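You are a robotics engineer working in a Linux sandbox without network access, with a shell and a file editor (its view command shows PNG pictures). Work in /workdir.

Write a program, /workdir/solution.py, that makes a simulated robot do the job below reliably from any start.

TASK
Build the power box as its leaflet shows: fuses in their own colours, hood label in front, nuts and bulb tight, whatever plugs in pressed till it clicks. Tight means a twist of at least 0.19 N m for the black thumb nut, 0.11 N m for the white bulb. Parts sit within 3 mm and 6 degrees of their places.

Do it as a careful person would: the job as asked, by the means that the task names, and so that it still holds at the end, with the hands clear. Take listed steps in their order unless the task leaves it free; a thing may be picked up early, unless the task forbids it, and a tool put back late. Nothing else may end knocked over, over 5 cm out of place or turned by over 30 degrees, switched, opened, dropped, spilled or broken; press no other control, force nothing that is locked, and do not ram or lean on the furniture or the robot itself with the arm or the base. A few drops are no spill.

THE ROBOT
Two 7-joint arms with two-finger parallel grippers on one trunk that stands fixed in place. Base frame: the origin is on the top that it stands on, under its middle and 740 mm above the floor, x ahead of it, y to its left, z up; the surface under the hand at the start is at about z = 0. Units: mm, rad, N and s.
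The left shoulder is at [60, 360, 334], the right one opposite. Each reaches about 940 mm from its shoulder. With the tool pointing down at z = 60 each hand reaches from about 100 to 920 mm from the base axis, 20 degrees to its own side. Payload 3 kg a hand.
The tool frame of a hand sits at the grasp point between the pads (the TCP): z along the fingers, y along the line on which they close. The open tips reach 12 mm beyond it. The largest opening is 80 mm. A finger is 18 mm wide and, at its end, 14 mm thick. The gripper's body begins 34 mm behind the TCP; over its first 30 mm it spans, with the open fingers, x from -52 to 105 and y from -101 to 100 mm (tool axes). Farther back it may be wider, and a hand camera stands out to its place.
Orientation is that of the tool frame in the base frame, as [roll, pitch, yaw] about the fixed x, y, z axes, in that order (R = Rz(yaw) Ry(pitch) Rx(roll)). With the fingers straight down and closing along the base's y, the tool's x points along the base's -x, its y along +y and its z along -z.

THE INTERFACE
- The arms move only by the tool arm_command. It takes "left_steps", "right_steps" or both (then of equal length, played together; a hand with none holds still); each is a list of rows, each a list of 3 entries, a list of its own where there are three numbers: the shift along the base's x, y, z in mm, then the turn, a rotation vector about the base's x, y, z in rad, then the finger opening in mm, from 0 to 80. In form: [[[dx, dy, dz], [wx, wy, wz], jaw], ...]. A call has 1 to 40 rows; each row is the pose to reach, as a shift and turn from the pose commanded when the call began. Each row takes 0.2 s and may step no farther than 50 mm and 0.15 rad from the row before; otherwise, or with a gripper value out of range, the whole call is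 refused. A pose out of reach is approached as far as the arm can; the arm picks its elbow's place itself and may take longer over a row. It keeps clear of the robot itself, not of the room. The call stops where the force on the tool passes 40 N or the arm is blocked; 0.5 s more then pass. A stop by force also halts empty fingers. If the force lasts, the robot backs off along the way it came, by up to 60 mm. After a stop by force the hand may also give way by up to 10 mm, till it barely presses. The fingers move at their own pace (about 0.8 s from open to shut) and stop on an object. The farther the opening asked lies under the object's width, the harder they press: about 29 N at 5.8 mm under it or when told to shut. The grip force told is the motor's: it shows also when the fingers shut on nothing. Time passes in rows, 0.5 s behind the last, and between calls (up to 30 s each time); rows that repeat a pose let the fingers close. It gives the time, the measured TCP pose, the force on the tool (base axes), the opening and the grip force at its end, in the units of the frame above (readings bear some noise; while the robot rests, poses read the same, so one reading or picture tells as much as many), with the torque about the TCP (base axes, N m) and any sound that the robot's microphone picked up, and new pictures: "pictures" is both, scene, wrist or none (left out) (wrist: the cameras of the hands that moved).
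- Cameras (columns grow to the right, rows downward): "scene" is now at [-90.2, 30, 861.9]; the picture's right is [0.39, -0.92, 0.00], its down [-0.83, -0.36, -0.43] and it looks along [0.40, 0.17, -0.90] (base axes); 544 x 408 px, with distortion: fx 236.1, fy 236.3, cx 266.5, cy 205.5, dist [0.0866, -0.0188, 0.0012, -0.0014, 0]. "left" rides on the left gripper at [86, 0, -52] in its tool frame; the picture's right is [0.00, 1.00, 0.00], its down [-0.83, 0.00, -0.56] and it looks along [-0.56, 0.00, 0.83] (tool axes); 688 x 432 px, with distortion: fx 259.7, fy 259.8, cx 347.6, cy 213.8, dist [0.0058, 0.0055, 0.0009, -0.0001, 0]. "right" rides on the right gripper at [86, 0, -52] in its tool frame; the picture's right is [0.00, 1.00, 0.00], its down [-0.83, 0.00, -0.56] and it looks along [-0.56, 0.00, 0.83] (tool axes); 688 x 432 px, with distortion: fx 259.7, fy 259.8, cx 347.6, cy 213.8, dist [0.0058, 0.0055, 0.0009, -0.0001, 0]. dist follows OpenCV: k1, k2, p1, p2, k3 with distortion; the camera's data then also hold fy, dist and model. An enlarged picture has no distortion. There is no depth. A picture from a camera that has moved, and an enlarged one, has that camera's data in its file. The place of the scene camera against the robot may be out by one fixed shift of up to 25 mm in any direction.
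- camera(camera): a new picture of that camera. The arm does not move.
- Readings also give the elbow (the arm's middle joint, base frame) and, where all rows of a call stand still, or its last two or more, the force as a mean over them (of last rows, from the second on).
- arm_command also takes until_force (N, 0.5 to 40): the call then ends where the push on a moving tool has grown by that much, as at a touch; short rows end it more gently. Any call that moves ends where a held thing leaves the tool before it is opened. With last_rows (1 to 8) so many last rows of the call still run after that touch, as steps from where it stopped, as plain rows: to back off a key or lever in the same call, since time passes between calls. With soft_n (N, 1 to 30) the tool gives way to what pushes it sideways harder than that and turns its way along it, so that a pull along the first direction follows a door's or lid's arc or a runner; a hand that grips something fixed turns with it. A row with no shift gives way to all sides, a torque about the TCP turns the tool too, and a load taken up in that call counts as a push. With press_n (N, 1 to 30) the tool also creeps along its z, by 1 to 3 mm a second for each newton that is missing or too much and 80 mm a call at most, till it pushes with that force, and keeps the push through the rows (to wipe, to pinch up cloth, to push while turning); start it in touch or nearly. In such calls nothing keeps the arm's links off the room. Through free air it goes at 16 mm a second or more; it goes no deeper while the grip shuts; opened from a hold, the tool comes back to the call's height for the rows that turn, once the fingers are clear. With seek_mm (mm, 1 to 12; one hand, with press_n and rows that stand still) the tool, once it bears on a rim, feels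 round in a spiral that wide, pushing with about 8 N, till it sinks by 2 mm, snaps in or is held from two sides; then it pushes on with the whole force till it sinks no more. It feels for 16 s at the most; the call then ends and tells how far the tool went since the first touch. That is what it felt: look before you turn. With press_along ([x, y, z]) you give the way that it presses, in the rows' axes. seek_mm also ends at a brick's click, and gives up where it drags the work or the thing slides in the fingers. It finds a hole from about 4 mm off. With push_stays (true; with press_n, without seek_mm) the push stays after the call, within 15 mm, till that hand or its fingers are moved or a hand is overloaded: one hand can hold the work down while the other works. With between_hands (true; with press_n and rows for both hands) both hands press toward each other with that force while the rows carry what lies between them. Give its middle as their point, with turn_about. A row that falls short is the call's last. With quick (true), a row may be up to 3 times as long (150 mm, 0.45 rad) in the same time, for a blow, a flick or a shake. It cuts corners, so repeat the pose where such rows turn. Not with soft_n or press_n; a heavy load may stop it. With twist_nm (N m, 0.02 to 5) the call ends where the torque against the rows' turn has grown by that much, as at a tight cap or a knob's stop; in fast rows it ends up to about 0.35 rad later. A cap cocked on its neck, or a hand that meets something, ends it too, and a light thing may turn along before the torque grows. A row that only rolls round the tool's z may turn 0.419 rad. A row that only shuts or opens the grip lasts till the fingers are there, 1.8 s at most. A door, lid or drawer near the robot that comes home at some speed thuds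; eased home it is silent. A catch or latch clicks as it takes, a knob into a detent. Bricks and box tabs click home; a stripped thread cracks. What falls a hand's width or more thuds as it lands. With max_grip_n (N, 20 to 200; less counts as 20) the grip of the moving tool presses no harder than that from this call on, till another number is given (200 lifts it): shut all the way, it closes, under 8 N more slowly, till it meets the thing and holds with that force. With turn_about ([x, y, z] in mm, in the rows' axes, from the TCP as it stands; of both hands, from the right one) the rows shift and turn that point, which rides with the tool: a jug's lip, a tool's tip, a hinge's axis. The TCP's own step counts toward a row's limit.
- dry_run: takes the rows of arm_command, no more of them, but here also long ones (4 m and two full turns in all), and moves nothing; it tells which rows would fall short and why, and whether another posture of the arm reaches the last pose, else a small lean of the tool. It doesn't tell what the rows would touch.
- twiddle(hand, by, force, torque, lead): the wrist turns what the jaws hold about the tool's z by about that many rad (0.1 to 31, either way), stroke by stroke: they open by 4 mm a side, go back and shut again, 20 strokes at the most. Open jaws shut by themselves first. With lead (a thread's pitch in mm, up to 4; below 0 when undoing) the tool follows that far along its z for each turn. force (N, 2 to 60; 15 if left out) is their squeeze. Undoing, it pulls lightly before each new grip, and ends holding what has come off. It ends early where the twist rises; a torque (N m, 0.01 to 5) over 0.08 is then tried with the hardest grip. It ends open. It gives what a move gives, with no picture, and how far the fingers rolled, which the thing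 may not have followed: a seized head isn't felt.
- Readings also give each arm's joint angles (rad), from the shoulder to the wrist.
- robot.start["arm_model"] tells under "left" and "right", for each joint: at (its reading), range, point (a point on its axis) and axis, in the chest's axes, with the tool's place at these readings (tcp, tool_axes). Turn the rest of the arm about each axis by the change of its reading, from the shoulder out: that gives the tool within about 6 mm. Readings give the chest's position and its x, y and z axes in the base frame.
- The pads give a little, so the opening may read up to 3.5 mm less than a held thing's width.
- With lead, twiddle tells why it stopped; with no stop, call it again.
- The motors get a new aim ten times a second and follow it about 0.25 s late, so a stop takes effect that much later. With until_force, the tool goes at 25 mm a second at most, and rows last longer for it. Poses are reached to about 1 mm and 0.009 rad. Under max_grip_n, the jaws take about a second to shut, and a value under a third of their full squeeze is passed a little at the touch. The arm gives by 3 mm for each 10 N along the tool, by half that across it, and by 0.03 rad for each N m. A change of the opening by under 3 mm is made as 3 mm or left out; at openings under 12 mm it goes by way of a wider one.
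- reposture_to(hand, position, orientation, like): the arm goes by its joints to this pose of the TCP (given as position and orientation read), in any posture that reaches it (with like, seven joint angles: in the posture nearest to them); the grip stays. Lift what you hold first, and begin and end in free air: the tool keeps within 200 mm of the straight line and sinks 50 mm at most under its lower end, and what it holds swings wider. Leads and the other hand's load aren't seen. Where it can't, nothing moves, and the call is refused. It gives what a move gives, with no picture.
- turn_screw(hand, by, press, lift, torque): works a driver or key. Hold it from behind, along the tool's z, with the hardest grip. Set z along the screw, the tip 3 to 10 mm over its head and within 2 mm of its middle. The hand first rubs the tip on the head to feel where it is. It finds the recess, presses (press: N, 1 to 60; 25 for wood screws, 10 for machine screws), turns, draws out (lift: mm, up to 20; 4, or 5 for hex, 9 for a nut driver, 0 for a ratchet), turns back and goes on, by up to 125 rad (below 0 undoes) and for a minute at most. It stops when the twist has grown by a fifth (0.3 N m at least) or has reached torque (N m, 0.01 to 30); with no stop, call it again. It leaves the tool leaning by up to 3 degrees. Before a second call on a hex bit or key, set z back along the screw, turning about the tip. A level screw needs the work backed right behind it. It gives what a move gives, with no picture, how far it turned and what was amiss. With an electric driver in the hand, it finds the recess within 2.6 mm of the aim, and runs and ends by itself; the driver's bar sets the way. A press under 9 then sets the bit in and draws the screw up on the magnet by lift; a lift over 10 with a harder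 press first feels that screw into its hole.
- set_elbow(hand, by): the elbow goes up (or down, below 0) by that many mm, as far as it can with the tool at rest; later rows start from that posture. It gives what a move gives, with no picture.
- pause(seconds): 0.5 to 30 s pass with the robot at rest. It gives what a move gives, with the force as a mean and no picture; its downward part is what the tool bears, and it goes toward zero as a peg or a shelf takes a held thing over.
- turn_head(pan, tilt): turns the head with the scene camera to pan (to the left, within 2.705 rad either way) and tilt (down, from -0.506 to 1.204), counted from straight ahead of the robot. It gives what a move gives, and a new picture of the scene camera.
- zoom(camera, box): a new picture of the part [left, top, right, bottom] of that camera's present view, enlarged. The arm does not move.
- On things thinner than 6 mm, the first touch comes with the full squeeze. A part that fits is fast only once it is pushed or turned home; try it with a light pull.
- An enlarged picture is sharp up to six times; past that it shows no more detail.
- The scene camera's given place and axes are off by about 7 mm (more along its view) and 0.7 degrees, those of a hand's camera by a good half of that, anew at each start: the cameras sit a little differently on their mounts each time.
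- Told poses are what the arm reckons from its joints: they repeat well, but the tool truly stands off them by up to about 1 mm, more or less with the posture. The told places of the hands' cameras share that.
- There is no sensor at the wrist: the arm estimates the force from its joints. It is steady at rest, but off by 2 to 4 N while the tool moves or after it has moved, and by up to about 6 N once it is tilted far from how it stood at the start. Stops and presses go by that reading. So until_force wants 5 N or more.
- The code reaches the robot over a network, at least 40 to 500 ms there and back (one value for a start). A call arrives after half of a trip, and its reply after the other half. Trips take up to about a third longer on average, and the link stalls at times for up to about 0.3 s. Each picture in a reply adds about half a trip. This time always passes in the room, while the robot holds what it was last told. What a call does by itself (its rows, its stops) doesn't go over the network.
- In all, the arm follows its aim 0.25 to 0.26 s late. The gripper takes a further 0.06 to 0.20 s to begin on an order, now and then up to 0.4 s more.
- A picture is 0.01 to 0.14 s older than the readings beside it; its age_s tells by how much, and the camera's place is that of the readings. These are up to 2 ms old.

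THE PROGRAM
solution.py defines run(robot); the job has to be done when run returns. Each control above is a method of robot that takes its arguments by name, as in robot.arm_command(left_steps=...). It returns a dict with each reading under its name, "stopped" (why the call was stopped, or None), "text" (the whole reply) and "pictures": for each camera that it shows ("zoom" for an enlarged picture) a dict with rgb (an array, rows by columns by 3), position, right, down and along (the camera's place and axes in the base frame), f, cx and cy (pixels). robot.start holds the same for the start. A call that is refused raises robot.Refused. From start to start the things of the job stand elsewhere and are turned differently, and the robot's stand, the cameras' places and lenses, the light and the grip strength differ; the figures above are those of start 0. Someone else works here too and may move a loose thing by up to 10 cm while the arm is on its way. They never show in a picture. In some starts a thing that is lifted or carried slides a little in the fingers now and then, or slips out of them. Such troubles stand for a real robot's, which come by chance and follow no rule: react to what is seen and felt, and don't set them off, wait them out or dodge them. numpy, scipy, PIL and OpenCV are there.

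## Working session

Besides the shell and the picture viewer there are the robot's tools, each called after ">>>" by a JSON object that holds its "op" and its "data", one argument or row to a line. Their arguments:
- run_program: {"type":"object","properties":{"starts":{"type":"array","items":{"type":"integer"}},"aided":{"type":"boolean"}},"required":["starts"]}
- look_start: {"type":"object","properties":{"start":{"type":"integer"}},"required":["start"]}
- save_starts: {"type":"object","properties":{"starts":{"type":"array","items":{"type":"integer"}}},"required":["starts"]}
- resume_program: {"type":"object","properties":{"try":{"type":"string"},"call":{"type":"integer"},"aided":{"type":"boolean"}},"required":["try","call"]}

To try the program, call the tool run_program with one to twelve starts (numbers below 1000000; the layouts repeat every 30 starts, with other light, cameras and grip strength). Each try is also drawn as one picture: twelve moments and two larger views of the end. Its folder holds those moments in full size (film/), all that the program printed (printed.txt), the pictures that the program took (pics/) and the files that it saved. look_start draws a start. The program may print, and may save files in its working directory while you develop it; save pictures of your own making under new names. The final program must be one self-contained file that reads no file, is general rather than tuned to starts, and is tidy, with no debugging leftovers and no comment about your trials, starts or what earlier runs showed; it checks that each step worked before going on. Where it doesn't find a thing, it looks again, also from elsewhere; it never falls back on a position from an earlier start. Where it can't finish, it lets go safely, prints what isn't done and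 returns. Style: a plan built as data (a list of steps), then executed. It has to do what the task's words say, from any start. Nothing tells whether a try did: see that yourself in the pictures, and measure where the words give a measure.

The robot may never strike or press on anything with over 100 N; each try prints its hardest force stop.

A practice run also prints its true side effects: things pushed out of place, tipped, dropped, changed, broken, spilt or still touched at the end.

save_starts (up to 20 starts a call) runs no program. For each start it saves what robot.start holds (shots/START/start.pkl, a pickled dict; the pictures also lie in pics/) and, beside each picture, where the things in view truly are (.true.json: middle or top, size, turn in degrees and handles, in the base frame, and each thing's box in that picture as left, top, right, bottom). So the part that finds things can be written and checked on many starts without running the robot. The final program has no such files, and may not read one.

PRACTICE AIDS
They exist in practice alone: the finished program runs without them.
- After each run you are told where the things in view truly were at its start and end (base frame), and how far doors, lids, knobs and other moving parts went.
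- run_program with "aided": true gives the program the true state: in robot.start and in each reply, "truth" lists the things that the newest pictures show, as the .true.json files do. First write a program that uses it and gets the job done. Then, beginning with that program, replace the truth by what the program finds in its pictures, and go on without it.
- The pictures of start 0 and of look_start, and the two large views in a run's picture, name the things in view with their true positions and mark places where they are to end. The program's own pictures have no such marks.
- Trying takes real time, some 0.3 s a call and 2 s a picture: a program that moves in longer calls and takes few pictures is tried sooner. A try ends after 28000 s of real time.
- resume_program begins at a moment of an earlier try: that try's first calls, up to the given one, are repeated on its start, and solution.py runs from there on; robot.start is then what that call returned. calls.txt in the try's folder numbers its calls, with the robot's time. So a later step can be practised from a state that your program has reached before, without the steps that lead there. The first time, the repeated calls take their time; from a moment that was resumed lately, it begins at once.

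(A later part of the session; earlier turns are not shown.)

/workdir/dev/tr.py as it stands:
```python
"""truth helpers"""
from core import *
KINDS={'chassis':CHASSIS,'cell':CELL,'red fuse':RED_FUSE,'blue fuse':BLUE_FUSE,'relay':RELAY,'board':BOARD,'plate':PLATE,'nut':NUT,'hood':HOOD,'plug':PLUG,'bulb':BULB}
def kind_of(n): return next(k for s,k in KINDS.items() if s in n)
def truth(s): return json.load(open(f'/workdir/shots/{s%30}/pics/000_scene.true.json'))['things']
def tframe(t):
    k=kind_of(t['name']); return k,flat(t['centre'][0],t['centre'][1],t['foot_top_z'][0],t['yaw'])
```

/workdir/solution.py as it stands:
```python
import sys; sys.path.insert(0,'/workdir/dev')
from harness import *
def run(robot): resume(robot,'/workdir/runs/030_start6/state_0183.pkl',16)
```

```bash
cd /workdir && cat dev/harness.py dev/go.sh dev/ed.py dev/core.py; wc runs/033_start6/log.txt; ls runs/033_start6 | grep -v "^state\|^s[0-9]" 
```

```text
"""development harness: logs calls, saves / restores state"""
from tr import *
import core, time, gzip, copyreg, io, builtins, traceback
KN={k.name:k for k in vars(core).values() if isinstance(k,Kind)}
D=np.array([1,1,1,57.3,57.3,57.3])
class Spy:
    def __init__(s,robot,n0=0):
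        s._r=robot; s.n=n0; s.start=robot.start; s.Refused=robot.Refused; s.log=open('log.txt','w',buffering=1); G['spy']=s
    def __getattr__(s,name):
        f=getattr(s._r,name)
        def call(**k):
            s.n+=1
            a={x:(y if 'steps' not in x else '%dx(%.1f %.1f %.1f r%.1f j%.0f)'%(len(y),*y[-1][0],57.3*np.linalg.norm(y[-1][1]),y[-1][2])) for x,y in k.items() if x not in('like','orientation','position','press_along')}
            try: r=f(**k)
            except s.Refused as e: log(s.n,name,a,k.get('position'),'REFUSED',e); raise
            side=k.get('hand') or ('left' if 'left_steps' in k else 'right')
            if name!='zoom' and side+'_position' in r:
                known=('time_s','left_','right_','chest','head ','left joints','right joints','stops so far')
                rest=['touch' if 'changed by as much' in l else l for l in r['text'].split('\n') if l and not l.startswith(known)]
                log(s.n,name[:6],side[0],' '.join(str(y) if 'steps' in x else f'{x}={y:.3g}' for x,y in a.items() if x!='hand'),'-> t',r['time_s'],*r[side+'_position'],'F',*r[side+'_contact_force'],'w',r[side+'_gripper_width'],r[side+'_grip_force'],*rest,
                    *(['Tz',r[side+'_wrist_torque'][2],'q',*r[side+'_joint angles']] if name in('twiddle','reposture_to') else []))
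            return r
        return call
G={}
def log(*a):
    if 'spy' in G: print(*a,file=G['spy'].log)
    elif G.get('echo'): print(*a)
class Pk(pickle.Pickler):
    def persistent_id(s,o):
        if isinstance(o,Kind) and o.name in KN: return o.name
        if isinstance(o,Spy): return 'spy'
        if isinstance(o,np.ndarray) and o.ndim==3 and o.dtype==np.uint8: return 'rgb'
class Un(pickle.Unpickler):
    def persistent_load(s,p): return G.get('spy') if p=='spy' else None if p=='rgb' else KN[p]
def save(b,name):
    with gzip.open(f'state_{name}.pkl','wb',1) as f: Pk(f).dump((G['spy'].n,b))
    log('== state',name,'call',G['spy'].n)
def restore(robot,path):
    spy=Spy(robot) if robot else None; n,b=Un(gzip.open(path)).load()
    if spy: spy.n=n
    return b
def snap(view,items,label):
    if 'spy' in G: os.makedirs('s',exist_ok=True); cv2.imwrite('s%04d_%s.jpg'%(G['spy'].n,label.replace(' ','')),draw(view,items),[1,85])
def wrap(cls,name):
    def deco(g):
        f=getattr(cls,name); setattr(cls,name,lambda *a,**k:g(f,*a,**k))
    return deco
def keep(name,obj):
    if 'spy' in G and G.get('keep'):
        with gzip.open('k%04d_%s.pkl'%(G['spy'].n,name.replace(' ','')),'wb',1) as f: pickle.dump(obj,f)
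@wrap(Lookout,'refit')
def _(f,b,t,views,*covs):
    old=t.frame; G['fits']=[]; ok=f(b,t,views,*covs); who=sys._getframe(2).f_code.co_name
    log('   fit',who,t.kind.name,' '.join('%.2f'%x.support for x in G['fits']),'n%d'%G['fits'][0].shown,np.round(np.r_[t.frame(t.kind.middle)-old(t.kind.middle),old.step_to(t.frame)[3:]*57.3],1),'' if ok else 'FAILED')
    if who!='examine': snap(views[-1],[(t.kind.shape,t.frame if ok else G['fits'][-1].frame)],who+'_'+t.kind.name)
    return ok
@wrap(Lookout,'fit')
def _(f,*a):
    r=f(*a); G.setdefault('fits',[]).append(r); return r
_search=core.search
def search_(kind,tints,spots,others,expected=(),rounds=3):
    top=not G.get('in'); G['in']=True
    try: r=_search(kind,tints,spots,others,expected,rounds)
    finally: G['in']=not top
    if top:
        log('   search',kind.name,'%.2f'%r.likeness,'bonus',r.bonus,r.frame, np.round(expected[0][0].step_to(kind.nearest(r.frame,expected[0][0]))*D,1) if expected else '')
        if len(tints)==1: snap(tints[0].view,[(kind.shape,r.frame)],'search_'+kind.name)
    return r
core.search=search_
for cls,names in ((Handler,'take set_down put_aside touch free'),(Builder,'deliver screw'),(Lookout,'relocate')):
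    for name in names.split():
        @wrap(cls,name)
        def _(f,b,*a,name=name):
            log('--',name,*['%s cost %.1f jaw %.0f %s'%(x.arm.side,x.cost,x.jaw,x.tool) if isinstance(x,Way) else '%s %s'%(x.kind.name,x.frame) if isinstance(x,Thing) else '' for x in a],'cpu %.0f'%time.process_time()); return f(b,*a)
@wrap(Builder,'advance')
def _(f,b,step):
    if 'spy' in G: save(b,'%04d'%G['spy'].n)
    try: return f(b,step)
    except Setback as e: log('!! SETBACK',e); raise
def finish(b,stop=len(PLAN)):
    t0=time.time()
    try:
        while len(b.built)<stop and b.carry_out(PLAN[len(b.built)]): log('==== done',PLAN[len(b.built)-1].name)
    except Exception: traceback.print_exc(limit=-4); log(traceback.format_exc())
    b.let_go(); print('built',len(b.built),'calls',G['spy'].n,'cpu %.0f'%time.process_time())
def whole(robot,stop=len(PLAN)):
    b=Builder(Spy(robot)); b.survey(); finish(b,stop)
def resume(robot,path,stop=len(PLAN)): finish(restore(robot,path),stop)
#!/bin/bash
# go.sh [state file] [stop] : writes the dev solution.py
if [ -z "$1" -o "$1" = - ]; then B="whole(robot,${2:-16})"; else B="resume(robot,'/workdir/$1',${2:-16})"; fi
cat > /workdir/solution.py <<F
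import sys; sys.path.insert(0,'/workdir/dev')
from harness import *
def run(robot): $B
F
def sub(path, old, new, count=1):
    import glob
    path=glob.glob(f'/workdir/src/{path}*')[0] if path[0].isdigit() else path
    s=open(path).read(); assert old in s, (path, old); open(path,'w').write(s.replace(old,new,count))
def between(path, a, b, new):
    import glob
    path=glob.glob(f'/workdir/src/{path}*')[0] if path[0].isdigit() else path
    s=open(path).read(); i=s.index(a); j=s.index(b,i) if b else len(s); open(path,'w').write(s[:i]+new+s[j:])
import glob, pickle, sys, os, json
for _f in sorted(glob.glob('/workdir/src/*.py')):
    exec(compile(open(_f).read(), _f, 'exec'))
np.set_printoptions(precision=2,suppress=True,linewidth=170)
sys.path.insert(0,'/workdir/dev')
from mont import mont
def draw(view, items, scale=1, gamma=1):
    im=np.ascontiguousarray((255*(view.rgb[...,::-1]/255.)**gamma).astype(np.uint8))
    if scale!=1: im=cv2.resize(im,None,fx=scale,fy=scale,interpolation=cv2.INTER_CUBIC)
    for shape,frame in items:
        i=shape.seen_edges(frame.inv(view.frame.p)); P=frame(shape.points[i])
        P=P[(view.depth(P)>10)]; P=P[~view.screened(P)] if len(P) else P
        for u in (view.project(P)+.5)*scale-.5:
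            if 0<=u[0]<im.shape[1]-2 and 0<=u[1]<im.shape[0]-1: im[int(round(u[1])),int(round(u[0]))]=(0,255,0); im[int(round(u[1]))+1-1,int(round(u[0]))+1]=(0,255,0)
    return im
def hef(v): return Frame(v[:3],turn(v[3:]))
Frame.__repr__=lambda self: f"{np.round(self.p, 1)} {np.round(Rotation.from_matrix(self.R).as_euler('ZYX', degrees=True), 1)}"
  960 18261 89160 runs/033_start6/log.txt
calls.txt
film
film.png
log.txt
pics
printed.txt
s
solution.py
```

```bash
cd /workdir && grep -n -B3 "SETBACK" runs/033_start6/log.txt | cut -c1-230 | head -120
```

```text
124-   fit examine blue fuse 0.71 n198 [ 1.4 -5.6 -1.3  0.   0.  -0.1] 
125-   fit examine thumb nut 0.79 n102 [ 1.6 -1.8  0.8  0.   0.1  0.2] 
126-   search red fuse 0.69 bonus 0.08 [469.5 -10.    3.5] [86.6  1.8  0.2] [  0.5  -6.6 -10.3  -2.3   2.7   0.3]
127:!! SETBACK there is too little room at the red fuse
--
172-319 arm_co r 5x(-0.5 -0.6 0.0 r0.0 j0) press_n=24 -> t 511.9 269.1 4.1 44.5 F -0.2 -2.5 23.7 w 8.4 33.9 heard: snap
173-320 arm_co r 1x(0.0 0.0 0.0 r0.0 j15) -> t 514.0 269.1 4.0 44.6 F 1.0 -1.0 1.5 w 14.4 0.0
174-321 arm_co r 1x(0.0 0.0 40.0 r0.0 j15) -> t 515.0 267.4 1.3 75.5 F -0.5 -1.0 -1.4 w 14.4 0.1
175:!! SETBACK the arm didn't get where it was sent
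--
208-346 arm_co r 5x(-0.4 -1.0 0.0 r0.0 j0) press_n=24 -> t 549.4 353.1 -0.7 42.4 F -1.0 1.7 23.6 w 8.4 33.6 heard: snap
209-347 arm_co r 1x(0.0 0.0 0.0 r0.0 j15) -> t 551.0 352.9 -0.7 42.5 F 0.6 -0.2 0.6 w 14.4 0.1
210-348 arm_co r 1x(0.0 0.0 40.0 r0.0 j15) -> t 552.0 352.2 -3.7 72.8 F -1.2 -2.0 0.3 w 14.4 0.0
211:!! SETBACK the arm didn't get where it was sent
--
271-399 arm_co r 1x(0.0 0.0 0.0 r0.0 j34) -> t 636.8 640.7 -124.5 29.6 F -2.2 -0.9 0.7 w 34.6 0.1
272-400 arm_co r 1x(0.0 0.0 40.0 r0.0 j34) -> t 637.8 640.1 -125.0 68.0 F 0.7 -0.9 0.8 w 34.6 0.0
273-   fit set_down relay 0.68 n350 [-0.2  0.9 -2.1  0.1 -2.1  0. ] 
274:!! SETBACK the relay didn't go in
--
340-460 arm_co l 1x(0.0 0.0 0.0 r0.0 j34) -> t 741.7 640.1 -125.0 28.4 F 0.6 0.7 1.1 w 34.6 0.0
341-461 arm_co l 2x(0.0 0.0 40.0 r0.0 j34) -> t 743.1 639.7 -125.4 68.1 F 1.3 -0.9 1.4 w 34.6 0.0
342-   fit set_down relay 0.67 n343 [ 0.3 -0.6 -1.3 -0.1 -0.2 -0.4] 
343:!! SETBACK the relay didn't go in
--
347-464 arm_co l 1x(0.6 -0.5 0.2 r0.2 j34) -> t 747.0 640.9 -125.4 79.9 F 0.7 1.1 -0.1 w 34.6 0.0
348-   fit examine rack 0.00 n0 [0. 0. 0. 0. 0. 0.] FAILED
349-   search relay 0.18 bonus 0.1 [ 641.4 -126.6   -1.6] [-60.1  -1.    0.1] [ 0.6 -0.4 -0.3 -0.7 -0.4  0.3]
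350:!! SETBACK the relay isn't where it was
--
487-   fit examine chassis 0.43 n390 [ 1.3  0.3  0.3  0.1  0.1 -0.1] 
488-   fit examine thumb nut 0.73 n200 [ 0.1  0.8 -0.3  0.2 -0.2 -1.3] 
489-   search thumb nut 0.25 bonus 0.1 [436.4 107.3  -0.6] [97.7 -0.3 -1.8] [ 3.6 -2.4 -0.6  0.5 -1.6  0. ]
490:!! SETBACK the thumb nut isn't where it was
--
499-   fit examine chassis 0.47 n344 [-0.1 -0.2  0.  -0.2  0.1  0.1] 
500-   fit examine thumb nut 0.73 n197 [ 0.2 -0.3 -0.2 -0.1 -0.1  0.4] 
501-   search thumb nut 0.37 bonus 0.0 [397.1 178.2  12.3] [-28.9   0.   90. ] [-36.3  72.7  11.5  78.8 -43.5  -0. ]
502:!! SETBACK the thumb nut lies otherwise than was thought
--
508-   fit examine chassis 0.48 n214 [ 0.5  0.8  0.1  0.1 -0.  -0.1] 
509-   fit examine rack 0.81 n185 [-0.2  0.4 -0.  -0.3  0.  -0. ] 
510-   search thumb nut 0.59 bonus 0.08 [436.6 107.2  -0.5] [-1.3 -0.4 -0. ] [-19.3  51.6   0.6   0.   -0.    0. ]
511:!! SETBACK the thumb nut lies otherwise than was thought
--
516-597 arm_co r 1x(0.3 0.4 -29.7 r0.2 j31) -> t 938.3 436.3 107.8 64.8 F -1.4 -0.2 0.9 w 30.7 0.1
517-   fit examine chassis 0.50 n311 [ 1.  -0.7  1.1  0.1 -0.1 -0. ] 
518-   search thumb nut 0.27 bonus 0.1 [436.5 106.2  -0.3] [31.8 -0.9 -1.6] [-0.1 -1.   0.3 -0.9 -1.2 -0. ]
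519:!! SETBACK the thumb nut isn't where it was
--
528-   fit examine chassis 0.58 n255 [-1.  -0.5 -0.7  0.   0.1 -0. ] 
529-   fit examine rack 0.59 n68 [-0.3 -0.2 -0.1 -0.  -0.   0. ] 
530-   search thumb nut 0.30 bonus -0.08 [454.9 105.9  21.7] [-135.5   -4.7   38.1] [  1.6  52.2  21.1 -30.  -23.8  -0. ]
531:!! SETBACK the thumb nut isn't where it was
--
603-667 arm_co r 2x(0.2 -0.4 -64.9 r0.3 j0) -> t 1178.6 391.0 169.9 88.6 F -0.7 1.8 2.0 w 0.0 26.7
604-   fit examine chassis 0.67 n173 [-1.9 -0.2  0.7  0.1 -0.4 -0. ] 
605-   search thumb nut 0.02 bonus 0.0 [377.  212.2  15.2] [  33.4    0.  -180. ] [-20.1  34.    2.9  78.8 -43.4  -0. ]
606:!! SETBACK the thumb nut isn't where it was
--
650-740 arm_co l 1x(0.0 0.0 0.0 r0.0 j31) -> t 1264.5 621.3 852.5 305.3 F 0.6 0.6 -0.3 w 30.5 0.2
651-741 arm_co l 7x(-0.3 0.3 -240.4 r0.2 j31) -> t 1267.0 620.6 852.9 63.8 F 0.9 -1.8 1.4 w 30.5 0.0
652-   search thumb nut 0.20 bonus 0.0 [626.3 853.   12.3] [-124.3    0.    90. ] [  5.3   0.2  12.4 -50.7 -74.3   0. ]
653:!! SETBACK the thumb nut isn't where it was
--
686-804 reposture_to {'hand': 'left'} [367.24533710572763, -489.4499202950875, 308.8674502434598] REFUSED it found no way there; nothing moved
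687-805 repost l  -> t 1337.5 378.1 -482.9 313.1 F 1.2 0.5 0.7 w 30.5 0.1 Tz 0.25 q 1.23 0.942 -0.028 0.976 -0.358 0.452 -2.176
688-806 arm_co l 1x(21.2 21.2 0.0 r0.0 j31) -> t 1338.5 399.1 -461.9 313.1 F 0.5 -0.1 0.3 w 30.5 0.1
689:!! SETBACK the robot finds no way there
--
717-863 repost l  -> t 1406.3 324.8 -483.4 321.1 F -0.1 1.5 -0.2 w 30.5 0.0 Tz 0.29 q 1.14 0.942 0.155 0.888 0.387 0.742 1.635
718-864 arm_co l 1x(0.4 -0.2 -0.4 r0.2 j31) -> t 1407.4 325.8 -484.1 320.5 F -0.5 1.4 0.2 w 30.5 0.1
719-   search thumb nut 0.25 bonus 0.0 [  34.9 -418.6   12.4] [135.2   0.   90. ] 
720:!! SETBACK the thumb nut is nowhere to be seen
--
834-976 arm_co r 5x(0.3 -0.2 0.0 r0.0 j0) press_n=24 -> t 1714.4 315.1 79.5 142.0 F -4.8 2.6 16.9 w 15.8 34.6 heard: snap
835-977 arm_co r 1x(0.0 0.0 0.0 r0.0 j22) -> t 1716.5 315.1 79.5 142.0 F -0.1 0.2 1.0 w 21.8 0.0
836-978 arm_co r 1x(0.0 0.0 40.0 r0.0 j22) -> t 1717.6 316.1 78.0 175.3 F -0.9 -0.2 -2.3 w 21.8 0.0
837:!! SETBACK the arm didn't get where it was sent
--
875-1009 arm_co r 5x(-0.1 -0.8 0.0 r0.0 j0) press_n=30 -> t 1762.2 312.0 -14.1 167.0 F -7.7 0.0 28.7 w 24.7 34.6
876-1010 arm_co r 1x(0.0 0.0 0.0 r0.0 j31) -> t 1764.1 312.1 -14.4 166.6 F -1.3 -0.3 2.1 w 30.7 0.1
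877-1011 arm_co r 1x(0.0 0.0 40.0 r0.0 j31) -> t 1765.1 312.1 -17.3 194.9 F 1.0 -0.8 1.1 w 30.7 0.1
878:!! SETBACK the arm didn't get where it was sent
--
889-1020 arm_co r 5x(0.0 0.0 0.0 r0.0 j0) press_n=16 -> t 1778.9 310.3 -14.0 176.4 F -1.8 -4.2 16.6 w 0.0 26.6
890-1021 arm_co r 5x(0.0 -0.2 0.0 r0.0 j0) press_n=24 -> t 1780.7 310.0 -14.3 175.7 F -2.9 -3.5 23.5 w 0.0 26.2 heard: snap
891-1022 arm_co r 2x(0.0 0.0 50.0 r0.0 j0) -> t 1782.1 309.8 -14.8 216.3 F -0.2 0.0 1.2 w 0.0 26.3
892:!! SETBACK the arm didn't get where it was sent
```

```bash
cd /workdir && cat src/40_parts.py src/50_search.py
```

```text
# ---------------------------------------------------------------------------
# The gripper, in its tool frame
# ---------------------------------------------------------------------------

def slab(x, y, z):
    """A level rectangle between two pairs of bounds."""
    return ring(np.mean(x), np.mean(y), z, np.ptp(x), np.ptp(y))


def loft(*rings):
    return Solid(rings, None, edges=False)


FINGER = Shape([loft(slab((-8.8, 9), (0, 15), -6.4), slab((-8.8, 9), (0, 14.2), 9.5), slab((-7, 7), (0, 13), 11.3)),
                loft(slab((-10.4, 10.4), (15, 24), -21.3), slab((-9, 9), (8, 15.4), -6.4)),
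                loft(slab((-11.4, 11.4), (11.5, 26.5), -36), slab((-11.4, 11.4), (11.5, 26), -22))])
PALM = Shape([loft(slab((-32, 32), (-101, 101), -110), slab((-32, 32), (-101, 101), -85),
                   slab((-21, 21), (-101, 101), -60), slab((-14, 14), (-100, 100), -34)),
              loft(slab((-52, -28), (-16, 16), -84), slab((-52, -28), (-16, 16), -46)),
              loft(slab((73, 110), (-16, 16), -87), slab((73, 110), (-16, 16), -47)),
              loft(slab((28, 82), (-12, 12), -100), slab((28, 82), (-12, 12), -70)),
              lathe(0, 0, [(46, -200), (46, -110)], None, 12, edges=False)])
HAND_BALLS = np.array([*((0, y, z, 24) for y in (-78, -39, 0, 39, 78) for z in (-58, -80)), (88, 0, -58, 19),
                       (60, 0, -85, 17), (-40, 0, -65, 18), *((0, 0, z, 48) for z in (-140, -195, -250)),
                       (0, 25, 0, 12), (0, -25, 0, 12), (0, 36, -28, 12), (0, -36, -28, 12)])
FINGER_SKIN, PALM_SKIN = FINGER.skin(4), PALM.skin(11)
FINGER_EDGES = np.array([
    [(9.0, 9.37, 9.1), (9.11, 9.32, -6.4)], [(8.05, 0.59, 9.77), (8.98, 14.2, 9.36)],
    [(8.98, 14.2, 9.36), (9.14, 14.25, -6.38)], [(9.12, 7.94, -6.42), (-7.87, 7.97, -6.38)],
    [(-7.87, 7.97, -6.38), (-7.94, 0.29, -6.15)], [(9.12, 7.94, -6.42), (10.52, 16.61, -21.57)],
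    [(9.14, 15.41, -6.13), (10.41, 24.06, -21.03)], [(11.39, 11.62, -23.57), (10.88, 15.91, -23.32)]])


def finger_frames(opening):
    return [flat(0, opening / 2), flat(0, -opening / 2, yaw=180)]


def finger_lines(opening):
    one = FINGER_EDGES + Y * opening / 2
    return Lines(*np.concatenate([one, one * (1, -1, 1)]).transpose(1, 0, 2))


# ---------------------------------------------------------------------------
# The parts; each frame sits under the middle of the part as it stands when built in
# ---------------------------------------------------------------------------

ROUND = 24


@dataclass(frozen=True)
class Grip:
    """The pads close across `width`, along the bearing `across` of the part.

    `height` is where they hold it from straight above, `slanted` where they may hold it at a slant, and
    `depths` how far back from those places they may stay."""
    across: float
    width: float
    height: float
    slanted: tuple = ()
    depths: tuple = (0, 4, 8)


@dataclass(eq=False)
class Kind:
    """`symmetry` counts the like poses in a full turn about z; `lying` lists the other ways to rest on a table;
    `perch` is how high it stands in its holder, and a `shaky` one is better put down lying."""
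    name: str
    solids: list
    colour: str
    symmetry: int = 1
    grips: tuple = ()
    lying: tuple = ()
    perch: float = 0
    shaky: bool = False

    @cached_property
    def radius(self):
        return np.linalg.norm(np.ptp(np.vstack([s.rings.reshape(-1, 3) for s in self.solids]), axis=0)) / 2

    @cached_property
    def shape(self):
        return Shape(self.solids, np.clip(self.radius / 40, 0.7, 2.5))

    @cached_property
    def middle(self):
        return (self.shape.corners.min(0) + self.shape.corners.max(0)) / 2

    @cached_property
    def skin(self):
        return self.shape.skin(np.clip(self.radius / 8, 5, 12))

    @cached_property
    def spins(self):
        return [flat(0, 0, yaw=360 * k / self.symmetry) for k in range(self.symmetry)]

    @cached_property
    def holds(self):
        """The ways to hold it from straight above, and all ways to hold it."""
        return [Holds(self, list(possible_holds(self, slanted))) for slanted in (False, True)]

    @cached_property
    def paint(self):
        """Points on the bare coloured faces: their places, normals and indices into COLOURS."""
        patches = []
        for index, solid in enumerate(self.solids):
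            if solid.colour in COLOURS:
                points, normals = solid.surface(min(self.radius / 7, 15))
                bare = self.shape.gaps(points + 0.4 * normals) > 0
                for mark in (s for s in self.solids[index + 1:] if s.mark):
                    planes = mark.faces()[2]
                    bare &= ((points - 0.5 * normals) @ planes[:, :3].T > planes[:, 3]).any(1)
                patches.append(np.c_[points, normals, np.full(len(points), list(COLOURS).index(solid.colour))][bare])
        patches = np.vstack(patches)
        return patches[:, :3], patches[:, 3:6], patches[:, 6].astype(int)

    @cached_property
    def heart(self):
        """The middle of the faces in its main colour."""
        return self.paint[0][self.paint[2] == list(COLOURS).index(self.colour)].mean(0)

    def plain(self, frame):
        """The like pose of a round part that has its x level and its y rising; any other part's as it is."""
        if self.symmetry != ROUND or abs(frame.R[2, 2]) > 0.9999:
            return frame
        return frame @ flat(0, 0, yaw=np.degrees(np.arctan2(-frame.R[2, 0], frame.R[2, 1])))

    def nearest(self, frame, other):
        """Of the poses that are like `frame`, the one that is turned least from the other."""
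        R, pitch = frame.R.T @ other.R, 360 / self.symmetry
        yaw = np.degrees(np.arctan2(R[1, 0] - R[0, 1], R[0, 0] + R[1, 1]))
        return frame @ flat(0, 0, yaw=yaw if self.symmetry == ROUND else pitch * round(yaw / pitch))

    def alike(self, a, b, mm, degrees=12):
        """Whether two poses of the part differ by less than this, at its middle."""
        return (a @ Frame(self.middle)).is_near(self.nearest(b, a) @ Frame(self.middle), mm, degrees)

    def lowest(self, frame):
        return frame(self.shape.corners)[:, 2].min()

    def resting(self, x, y, R, level=0.0):
        """The part turned by R, with its middle over (x, y) and its lowest point on the level."""
        return Frame((*((x, y) - (R @ self.middle)[:2]), level - (self.shape.corners @ R[2]).min()), R)


def both(make):
    return [make(side) for side in (-1, 1)]


def fuse(colour):
    return Kind(f"{colour} fuse", [
        block(0, 0, 29, 9, 12, 34, colour, 1), *both(lambda s: block(8.5 * s, 0, 7.8, 1.5, 0, 12, "steel")),
        *both(lambda s: slot(8.5 * s, 0, 4, 2.4, 34, "steel"))], colour, 2,
        (Grip(90, 9, 27, (23,)), Grip(0, 29, 27, (17, 22), (0, 4, 8, 11))), (about(X, 90), about(Y, 90)), 8, True)


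WELLS = [(x, y) for x in (-80, -40, 0) for y in (-26, 26)]
STUDS = (-112, 32)
GLOBE = [(22.5 * np.cos(a), 43.5 + 22.5 * np.sin(a)) for a in np.radians(np.arange(-60, 85, 12))]

CHASSIS = Kind("chassis", [
    block(0, 0, 288.2, 143.9, 0, 14, "steel", 3), slot(0, 0, 276.5, 132.5, 22, corner=2), slot(0, 0, 268.2, 124.1, 22),
    *both(lambda s: block(136.2 * s, 0, 4, 131, 14, 22, "dark", edges=False)),
    *both(lambda s: block(0, 64.1 * s, 275, 4, 14, 22, "dark", edges=False)),
    block(-40, 0, 120, 94, 14, 32, "dark", 3), *(circle(x, y, 16.6, 32) for x, y in WELLS),
    *(lathe(x, 0, [(6.9, 14), (6.9, 81.5)], "dark") for x in STUDS),
    *(lathe(x, 0, [(3, 81.5), (3, 99), (2.8, 100.5)], "steel") for x in STUDS),
    block(78, -42, 36, 18, 14, 30, "red", 2), block(78, 42, 36, 18, 14, 30, "blue", 2),
    *(slot(78 + x, y, 8.9, 2.5, 30) for x in (-8.5, 8.5) for y in (-42, 42)),
    block(78, 0, 32.1, 32.1, 14, 30, "white", 2), *(slot(78 + x, y, 7.1, 2.5, 30) for x in (-8, 8) for y in (-8, 8)),
    block(119.1, 0, 11.4, 57, 14, 29.8, "dark"), slot(119.1, 0, 2.5, 48.6, 29.8)], "dark")
CELL = Kind("cell", [
    lathe(0, 0, [(16, 0), (16, 65.3), (15.3, 66)], "blue"), circle(0, 0, 13.5, 66, "red"),
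    lathe(0, 0, [(6.5, 66), (6.5, 68)], "steel")], "blue", ROUND, (Grip(0, 32, 61, (56, 45, 33), (0, 4)),),
    (about(X, 90), about(X, 180)))
RED_FUSE, BLUE_FUSE = fuse("red"), fuse("blue")
RELAY = Kind("relay", [
    block(0, 0, 28, 28, 12, 38.5, "yellow", 1),
    *(block(x, y, 6.3, 1.5, 0, 12, "steel") for x in (-8, 8) for y in (-8, 8))], "yellow", 2,
    (Grip(90, 28, 32, (27,)), Grip(0, 28, 32, (27,)), Grip(90, 28, 39)), (about(X, 90), about(Y, 90)))
BOARD = Kind("charger board", [
    block(0, 0, 1.8, 47.5, 0, 58, "green"), block(0, 0, 9.6, 35.6, 36.4, 56.8, "mirror"),
    *both(lambda s: slot(3 * s, 0, 3.6, 35.6, 56.8, "white", edges=False))], "white", 2,
    (Grip(0, 9.6, 51, (47,)), Grip(90, 47.5, 51, (45, 35), (0, 4, 8, 11)), Grip(0, 9.6, 56)),
    (about(Y, 84), about(X, 90)), 5, True)
PLATE = Kind("contact plate", [
    block(0, 0, 168, 80, 0, 6, "orange", 10), block(0, 0, 59, 13, 6, 18, "dark", 1),
    *both(lambda s: circle(72 * s, 0, 3.5, 6)), *both(lambda s: slot(0, 26 * s, 108, 14, 6))], "orange", 2,
    (Grip(90, 13, 19, (21,), (0, 2)), Grip(0, 59, 19, (21,), (0, 2))))
NUT = Kind("thumb nut", [
    lathe(0, 0, [(12.4, 3.5), (12.4, 15)], "dark"), circle(0, 0, 3.1, 15),
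    lathe(0, 0, [(7, 0), (7, 3.5)], "dark")], "dark", ROUND, (Grip(0, 25, 15, (9,), (0, 4, 8, 11)),),
    (about(X, 90), about(X, 180)))
HOOD = Kind("hood", [
    block(0, 0, 283.4, 139.6, 0, 105, "orange"), block(0, 0, 69.5, 14, 122.5, 135, "dark", 1),
    *both(lambda s: block(30 * s, 0, 9, 12, 105, 122.5, "dark", edges=False)),
    lathe(-92, 0, [(14, 105), (14, 124.5)], "white"), circle(-92, 0, 9, 124.5),
    lathe(92, 0, [(13, 105), (13, 121.5)], "dark"), circle(92, 0, 7.5, 121.5)], "orange", 1,
    (Grip(90, 14, 130, (129,), (0, 4)), Grip(0, 69.5, 130, (129,), (0, 4))), perch=14)
PLUG = Kind("plug", [
    lathe(0, 0, [(4.75, 0), (4.75, 13)], "red"), lathe(0, 0, [(12, 13), (12, 19)], "red"),
    lathe(0, 0, [(7.3, 19), (7.3, 26.5)], "red"),
    lathe(0, 0, [(11.5, 26.5), (12.8, 28), (12.8, 40.3), (11.3, 42)], "red")], "red", ROUND,
    (Grip(0, 25.5, 36, (33, 29)),), (about(X, 86), about(X, 180)), 6, True)
BULB = Kind("bulb", [
    lathe(0, 0, [(6, 0), (6, 14)], "steel"), lathe(0, 0, [(9, 14), (11, 24)], "white"), lathe(0, 0, GLOBE, "white")],
    "white", ROUND, (Grip(0, 45, 46, (43.5,), (2,)),), (about(X, 68),), 6, True)
RACK = Kind("rack", [
    block(0, 0, 280, 70, 0, 20, "wood", 3), slot(10, 0, 24, 20, 20), circle(110, 0, 5.1, 20),
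    *(slot(x, 0, 26, 2.7, 20) for x in (-110, -50)), slot(60, 0, 2.7, 49.5, 20)], "wood")
STAND = Kind("bulb stand", [lathe(0, 0, [(30, 0), (30, 22)], "wood"), circle(0, 0, 7, 22)], "wood", ROUND)
LEAFLET = Kind("leaflet", [
    Solid([slab((0.571 * z, 190 - 0.11 * z), (-211, 211), z) for z in np.linspace(0, 266, 12)], "card", edges=False),
    slot(0, 0, 306, 422, 0, "print").at(Frame((76, 0, 133), about(Y, -60.3)))], "print")
MOUNTS = Kind("robot's feet", [
    lathe(0, 0, [(53, 0), (53, 48)], "steel", edges=False), block(-20, 0, 156, 62, 0, 102, "steel", edges=False),
    *both(lambda s: block(18, 360 * s, 226, 190, 0, 18, "steel", 40, edges=False)),
    *both(lambda s: block(25, 360 * s, 210, 150, 0, 70, "steel", 50, edges=False))], "steel")
COLUMNS = [*both(lambda s: lathe(60, 360 * s, [(70, 0), (70, 300)], "steel")), block(-20, 0, 80, 50, 100, 400, "steel")]

# The robot's fixed bodies as rods (end, end, radius), with the berth that it gives them.
TRUNK = [((0, 0, 100), (-165, 0, 860), 24), ((-60, 0, 75), (10, 0, 75), 38), ((0, 0, 0), (0, 0, 20), 62),
         *both(lambda s: ((58, 360 * s, 0), (58, 360 * s, 104), 112)),
         *both(lambda s: ((60, 360 * s, 140), (60, 360 * s, 334), 73))]


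# ---------------------------------------------------------------------------
# Finding things
# ---------------------------------------------------------------------------

def table_colour(view):
    """The colour of the table in a view of most of it."""
    pixels = view.project(np.mgrid[0:550:10, -400:400:10, 0:1].reshape(3, -1).T)
    columns, rows = pixels[view.inside(pixels)].astype(int).T
    return np.median(view.rgb[rows, columns], 0)


class Tints:
    """How well each pixel of a view suits each of COLOURS, from -1 to 1; 0 where the fingers are in the way."""

    TAKEN = -0.3

    def __init__(self, view, table):
        self.view = view
        logs = np.log((cv2.GaussianBlur(view.rgb, (3, 3), 0) + np.float32(8)) / np.float32(table + 8))
        features = logs[..., 0] - logs[..., 1], logs[..., 2] - logs[..., 1], logs.max(-1)
        self.maps = np.ones((len(COLOURS), *view.rgb.shape[:2]), np.float32)
        for index, bounds in enumerate(COLOURS.values()):
            self.maps[index] = np.clip(np.minimum.reduce([np.minimum(f - low, high - f) / soft for f, (low, high), soft
                                                          in zip(features, bounds, (0.04, 0.04, 0.12))]), -1, 1)
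        self.maps[-1] = np.maximum(self.maps[-1], np.minimum(-self.maps[0], 0.15))
        self.maps[:, view.rgb.max(-1) == 0] = 0
        for shape, frame in view.screens:
            for solid in shape.solids:
                self.maps[(slice(None), *self.cover(frame(solid.rings), 1.5))] = 0

    def cover(self, rings, margin):
        """Rows and columns of the pixels on a convex body, or up to `margin` mm beside it."""
        points = rings.reshape(-1, 3)
        hull = cv2.convexHull(np.round(self.view.project(points)).astype(np.int32))
        mask = np.zeros(self.maps.shape[1:], np.uint8)
        cv2.fillConvexPoly(mask, hull, 1)
        cv2.polylines(mask, [hull], True, 1, 1 + int(2 * margin * self.view.focal[0] / max(self.view.depth(points).mean(), 50)))
        x, y, wide, high = cv2.boundingRect(mask)
        rows, columns = np.nonzero(mask[y:y + high, x:x + wide])
        return rows + y, columns + x

    def explain(self, solids, frame):
        """Takes the pixels that these solids account for out of the search for other things."""
        for solid in (s for s in solids if s.colour):
            rows, columns = self.cover(frame(solid.rings), 8 if solid.colour == "card" else 3)
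            if solid.colour in COLOURS:
                own = self.maps[list(COLOURS).index(solid.colour), rows, columns] > -0.9
                rows, columns = rows[own], columns[own]
            self.maps[:, rows, columns] = np.where(self.maps[:, rows, columns] == 0, 0, self.TAKEN)

    def confine(self, outline):
        """Takes all that lies beyond the table out of the search."""
        inside = np.zeros(self.maps.shape[1:], bool)
        border = np.linspace(outline, np.roll(outline, 1, 0), 60).reshape(-1, 2)
        border = np.c_[border, np.zeros(len(border))]
        inside[self.cover(np.vstack([border[self.view.depth(border) > 30], self.view.frame.p * (1, 1, 0)]), 0)] = True
        self.maps[:, ~inside] = np.minimum(self.maps[:, ~inside], 0)

    def at(self, colours, points):
        pixels = self.view.project(points) + 0.5
        inside = self.view.inside(pixels)
        pixels = np.where(inside[..., None], pixels, 0).astype(int)
        return self.maps[colours, pixels[..., 1], pixels[..., 0]] * inside

    def around(self, colour, points, radius):
        """The mean suitability for a colour within about `radius` mm of each point."""
        shrink = max(1, round(radius * self.view.focal[0] / self.view.depth(points).mean() / 2))
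        small = cv2.resize(np.maximum(self.maps[list(COLOURS).index(colour)], 0), None, fx=1 / shrink, fy=1 / shrink,
                           interpolation=cv2.INTER_AREA)
        pixels = self.view.project(points)
        columns, rows = np.clip(pixels / shrink, 0, np.array(small.shape[::-1]) - 1).astype(int).T
        return cv2.GaussianBlur(small, (0, 0), 1.2)[rows, columns] * self.view.inside(pixels)

    def agreement(self, kind, places, axes):
        """For many poses of a kind: the area that shows in its colours less that which doesn't, and all that shows."""
        points, normals, colours = kind.paint
        points = placed(points, places, axes)
        rays = self.view.frame.p - points
        facing = np.maximum(0, np.einsum("npi,npi->np", rays, normals @ axes.transpose(0, 2, 1)))
        facing *= self.view.frame.p[2] ** 2 * np.einsum("npi,npi->np", rays, rays) ** -1.5
        values = self.at(colours, points)
        return (facing * values).sum(1), (facing * (values != 0)).sum(1)


def table_outline(tints):
    """The table's corners, from where its colour shows."""
    grid = np.mgrid[-150:900:10, -1100:1100:10, 0:1][..., 0].transpose(1, 2, 0)
    shows = np.any([t.at(0, grid) > 0 for t in tints], 0)
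    labels, count = ndimage.label(ndimage.binary_dilation(ndimage.binary_opening(shows, iterations=2)))
    sizes = np.bincount(labels[labels > 0])
    return cv2.boxPoints(cv2.minAreaRect(grid[sizes[labels] > 0.08 * sizes.max()][:, :2].astype(np.float32)))


def within(outline, points, margin=0):
    """Which points lie inside a rectangle by at least the margin."""
    sides = outline[[1, 3]] - outline[0]
    along = (points[..., :2] - outline[0]) @ unit(sides).T
    return ((along > margin) & (along < np.linalg.norm(sides, axis=1) - margin)).all(-1)


def peaks(kind, tints, spots, heights, count):
    """The points over the spots, at these heights, around which a kind's main colour shows most."""
    grid = np.vstack([np.c_[spots, np.full(len(spots), z)] for z in heights])
    heat = sum(t.around(kind.colour, grid, kind.radius / 3) for t in tints)
    for _ in range(count):
        best = grid[heat.argmax()]
        heat[np.linalg.norm((grid - best) * (1, 1, 0.5), axis=1) < 0.7 * kind.radius] = -np.inf
        yield best


def colour_pose(kind, tints, hearts, turns, levels):
    """The pose that covers a kind's colours best, sought from each of the places with each of the turns.

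    With `levels` it only turns about the vertical, and its lowest point stays between those two heights."""
    def best_of(hearts, axes):
        places = hearts - axes @ kind.heart
        low = (axes[..., 2, :] @ kind.skin.T).min(-1) + places[..., 2]
        lift = (np.clip(low, *(levels or (0, np.inf))) - low)[..., None] * Z
        scores = sum(t.agreement(kind, (places + lift).reshape(-1, 3), axes.reshape(-1, 3, 3))[0] for t in tints)
        best = np.arange(len(low)), scores.reshape(low.shape).argmax(1)
        return (hearts + lift)[best], axes[best], scores.reshape(low.shape)[best]

    hearts, axes = np.broadcast_arrays(np.array(hearts)[:, None, :, None], np.array(turns))
    hearts, axes, scores = best_of(hearts[..., 0], axes)
    rng, free = np.random.default_rng(0), (0, 0, 1) if levels else (1, 1, 1)
    for size, keep in zip(np.geomspace(2, 0.06, 14), (12, 8, 6, 4, 3, 3, 2, 2, 2, 2, 2, 2, 2, 2)):
        top = np.argsort(-scores)[:keep]
        steps = rng.normal(size=(len(top), 50, 6)) * np.linspace(0, size, 50)[:, None]
        spins = Rotation.from_rotvec(steps[..., 3:].reshape(-1, 3) * free * 0.3).as_matrix().reshape(len(top), 50, 3, 3)
        hearts, axes, scores = best_of(hearts[top, None] + steps[..., :3] * kind.radius / 4, spins @ axes[top, None])
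    best = scores.argmax()
    return Frame(hearts[best] - axes[best] @ kind.heart, axes[best])


def quarter_turns(kind, tints, pose):
    """The pose, and those of its quarter turns about the vertical that the colours can't tell from it."""
    heart, kept = pose(kind.heart), []
    poses = [Frame(heart, about(Z, yaw)) @ pose.shifted(-heart) for yaw in (0, 180, 90, 270)]
    areas = sum(t.agreement(kind, *stacked(poses))[0] for t in tints)
    for turned, area in zip(poses, areas):
        if not kept or (area > 0.7 * areas[0] and not any(kind.alike(turned, other, 5) for other in kept)):
            kept.append(kind.plain(turned))
    return kept


def guesses(kind, tints, spots):
    """Poses worth a closer look, each with its doubt and a bonus for being a usual way to rest."""
    shift, everywhere = 2 + kind.radius / 60, []
    for R in (np.eye(3), *kind.lying):
        upright, height = R[2, 2] == 1, (R @ kind.heart)[2] - kind.lowest(Frame(R=R))
        perch = kind.perch * upright
        turns = [about(Z, yaw) @ R for yaw in np.arange(0, 360, 12)]
        everywhere += turns
        cov = doubt((shift, shift, 0.7 + perch / 8), (0.5 + perch / 6, 0.5 + perch / 6, 1 + 60 * shift / kind.radius))
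        pose = colour_pose(kind, tints, list(peaks(kind, tints, spots, [height + perch / 2], 5)), turns, (0, perch))
        for turned in quarter_turns(kind, tints, pose):
            yield turned, cov, 0.08 * upright
    if kind.lying:
        hearts = list(peaks(kind, tints, spots, np.arange(10, 125, 14), 4))
        yield kind.plain(colour_pose(kind, tints, hearts, everywhere, None)), doubt(shift, 5), -0.08


@dataclass
class Find:
    """A pose, how much it looks like the thing (1 at best), and the edge length and the area that it accounts for."""
    frame: Frame
    likeness: float
    evidence: np.ndarray
    bonus: float


def appraise(kind, tints, others, pose, cov, bonus):
    """Fits a pose to each view by itself, as the cameras don't quite agree."""
    fits = [fit_edges([(kind.shape, t.view)], pose, cov, others) for t in tints]
    area, shown = sum(np.ravel(t.agreement(kind, *stacked([fit.frame]))) for t, fit in zip(tints, fits))
    found, length = np.array([fit.support * fit.shown for fit in fits]) + 1e-6, sum(fit.shown for fit in fits)
    frame = pose.nudged(np.average([pose.step_to(fit.frame) for fit in fits], 0, found))
    likeness = 0.5 * found.sum() / max(length, 25) + 0.5 * area / max(shown, 0.12 * len(kind.paint[0]))
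    return Find(frame, likeness, np.array([found.sum() - 0.3 * length, area]), bonus)


def search(kind, tints, spots, others, expected=(), rounds=3):
    """The likeliest find of a kind near the spots; `expected` may hold more guesses."""
    finds = [appraise(kind, tints, others, *guess) for guess in (*expected, *guesses(kind, tints, spots))]
    most = 1 + np.abs([find.evidence for find in finds]).max(0)
    best = max(finds, key=lambda find: 0.5 * find.likeness + 0.35 * (find.evidence / most).sum() + find.bonus)
    spots = spots[np.linalg.norm(spots - best.frame(kind.heart)[:2], axis=1) > 40]
    if best.likeness > 0.55 or rounds == 1 or len(spots) == 0:
        return best
    return max(best, search(kind, tints, spots, others, (), rounds - 1), key=lambda find: find.likeness + find.bonus)
```

```bash
cd /workdir && sed -n '100,128p;160,176p' runs/033_start6/log.txt | cut -c1-200; ls runs/033_start6/s | grep -i "search_\(thumb\|relay\|red\)"
```

```text
   fit check_host chassis 0.67 0.67 n1121 [-0.3 -0.3 -0.1 -0.1  0.   0. ] 
266 arm_co l 1x(-0.3 0.3 -0.8 r0.6 j0) -> t 425.4 339.1 78.1 175.6 F 2.3 0.7 0.1 w 31.2 34.3
267 arm_co l 9x(-0.5 -0.2 -80.2 r0.4 j0) until_force=8 -> t 429.4 337.9 78.5 95.4 F 3.0 -0.2 0.0 w 31.2 34.2
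   fit enter chassis 0.73 n307 [ 0.1  0.2  0.4  0.2 -0.1  0. ] 
269 arm_co l 1x(0.7 -0.4 -0.0 r0.0 j0) -> t 431.1 339.2 78.0 95.4 F 2.6 -0.3 0.4 w 31.2 33.5
270 arm_co l 1x(-0.6 0.1 -0.0 r0.1 j0) -> t 432.2 338.3 77.6 95.1 F 2.3 -0.5 0.7 w 31.2 34.1
271 arm_co l 5x(0.3 0.5 -22.2 r0.2 j0) until_force=6 -> t 433.6 337.7 78.0 89.9 F 3.2 0.9 0.0 w 31.2 34.1 touch
272 arm_co l 4x(0.9 0.1 -17.0 r0.1 j0) until_force=6 -> t 435.6 339.2 78.4 74.4 F 1.3 -1.6 0.8 w 31.2 34.0 touch
273 arm_co l 1x(-0.6 -0.3 -1.5 r0.4 j0) until_force=6 -> t 436.6 338.7 78.2 74.4 F 2.2 -0.2 3.4 w 31.2 34.5
274 arm_co l 5x(-0.1 -0.1 0.0 r0.0 j0) press_n=8 -> t 438.4 338.9 78.2 74.4 F 0.4 0.3 6.3 w 31.2 34.2
275 arm_co l 1x(0.0 0.0 0.0 r0.0 j38) -> t 440.1 338.8 78.3 74.4 F 0.7 -1.0 1.0 w 37.2 0.2
276 arm_co l 1x(0.0 0.0 40.0 r0.0 j38) -> t 441.1 338.4 78.0 111.4 F 0.4 1.0 0.1 w 37.2 0.1
   fit inspect chassis 0.70 n534 [-0.   0.4 -0.1  0.   0.1 -0.1] 
   fit inspect cell 0.71 0.72 n376 [-0.6 -0.6  0.4 -0.4 -0.1  0.1] 
== state 0277 call 277
==== done cell 6 into its well
== state 0277 call 277
-- take red fuse [469.   -3.4  13.8] [86.2 -0.6 -2.3] left cost 1.0 jaw 15 [467.9  -3.6  40.8] [ 86.2  -0.6 177.7] cpu 15
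278 arm_co l 1x(0.0 0.0 9.6 r0.0 j38) -> t 443.6 338.3 78.1 121.3 F 0.0 0.3 -0.4 w 37.2 0.0
279 repost l  -> t 448.2 467.6 -3.7 120.6 F 0.6 0.4 0.0 w 37.2 0.1 Tz 0.08 q 0.679 0.326 0.051 2.255 -0.093 0.538 -0.834
280 arm_co l 1x(0.0 0.0 0.0 r0.0 j15) -> t 449.6 467.8 -3.4 120.5 F 0.7 0.5 -0.1 w 15.1 0.0
281 arm_co l 1x(0.1 -0.2 -29.7 r0.2 j15) -> t 450.6 468.2 -3.6 91.5 F 1.6 1.3 0.2 w 15.1 0.0
   fit examine chassis 0.68 n325 [ 1.5  1.2  0.8  0.1 -0.2  0. ] 
   fit examine rack 0.68 n187 [-0.8  0.6  0.1 -0.3  0.  -0.1] 
   fit examine blue fuse 0.71 n198 [ 1.4 -5.6 -1.3  0.   0.  -0.1] 
   fit examine thumb nut 0.79 n102 [ 1.6 -1.8  0.8  0.   0.1  0.2] 
   search red fuse 0.69 bonus 0.08 [469.5 -10.    3.5] [86.6  1.8  0.2] [  0.5  -6.6 -10.3  -2.3   2.7   0.3]
!! SETBACK there is too little room at the red fuse
== state 0282 call 282
307 arm_co r 1x(0.1 0.1 0.1 r0.2 j0) -> t 494.7 269.5 1.7 144.3 F -1.6 -0.7 2.1 w 8.4 33.6
   fit check_hold red fuse 0.77 0.81 0.80 n251 [-0.   0.   0.  -0.   0.4 -0.3] 
   fit check_host chassis 0.66 0.66 n1465 [-1.8  1.9 -1.8 -0.3  0.3  0.2] 
310 arm_co r 1x(-1.4 1.7 -1.1 r0.7 j0) -> t 497.3 268.2 3.4 143.0 F -1.5 -2.5 0.6 w 8.4 33.8
311 arm_co r 9x(-0.1 -0.0 -82.3 r0.3 j0) until_force=8 -> t 501.4 268.4 3.4 60.4 F -1.7 -0.3 -0.9 w 8.4 34.1
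   fit enter chassis 0.76 n361 [ 0.4 -0.1 -0.5  0.   0.1  0.1] 
313 arm_co r 1x(0.2 -0.1 -0.7 r0.4 j0) -> t 502.9 268.4 3.5 60.6 F -0.9 -1.3 -1.0 w 8.4 34.4
314 arm_co r 1x(0.2 -0.2 -0.9 r0.3 j0) -> t 504.0 268.3 3.1 59.4 F -0.6 -2.6 -1.0 w 8.4 33.6
315 arm_co r 4x(0.3 0.2 -16.2 r0.5 j0) until_force=6 -> t 505.5 269.4 3.8 53.6 F 0.2 -0.5 1.7 w 8.4 34.2 touch
316 arm_co r 3x(-0.8 -0.5 -10.4 r0.4 j0) until_force=6 -> t 507.0 269.1 3.3 50.8 F 0.4 -0.9 0.8 w 8.4 33.8 touch
317 arm_co r 2x(-0.5 -0.0 -7.6 r0.1 j0) until_force=6 -> t 508.2 269.1 3.3 50.6 F 0.2 -0.7 0.7 w 8.4 34.7 touch
318 arm_co r 5x(-0.5 -0.0 0.0 r0.0 j0) press_n=16 -> t 510.1 269.1 3.9 46.4 F -0.8 -2.2 10.6 w 8.4 34.0
319 arm_co r 5x(-0.5 -0.6 0.0 r0.0 j0) press_n=24 -> t 511.9 269.1 4.1 44.5 F -0.2 -2.5 23.7 w 8.4 33.9 heard: snap
320 arm_co r 1x(0.0 0.0 0.0 r0.0 j15) -> t 514.0 269.1 4.0 44.6 F 1.0 -1.0 1.5 w 14.4 0.0
321 arm_co r 1x(0.0 0.0 40.0 r0.0 j15) -> t 515.0 267.4 1.3 75.5 F -0.5 -1.0 -1.4 w 14.4 0.1
!! SETBACK the arm didn't get where it was sent
== state 0321 call 321
```

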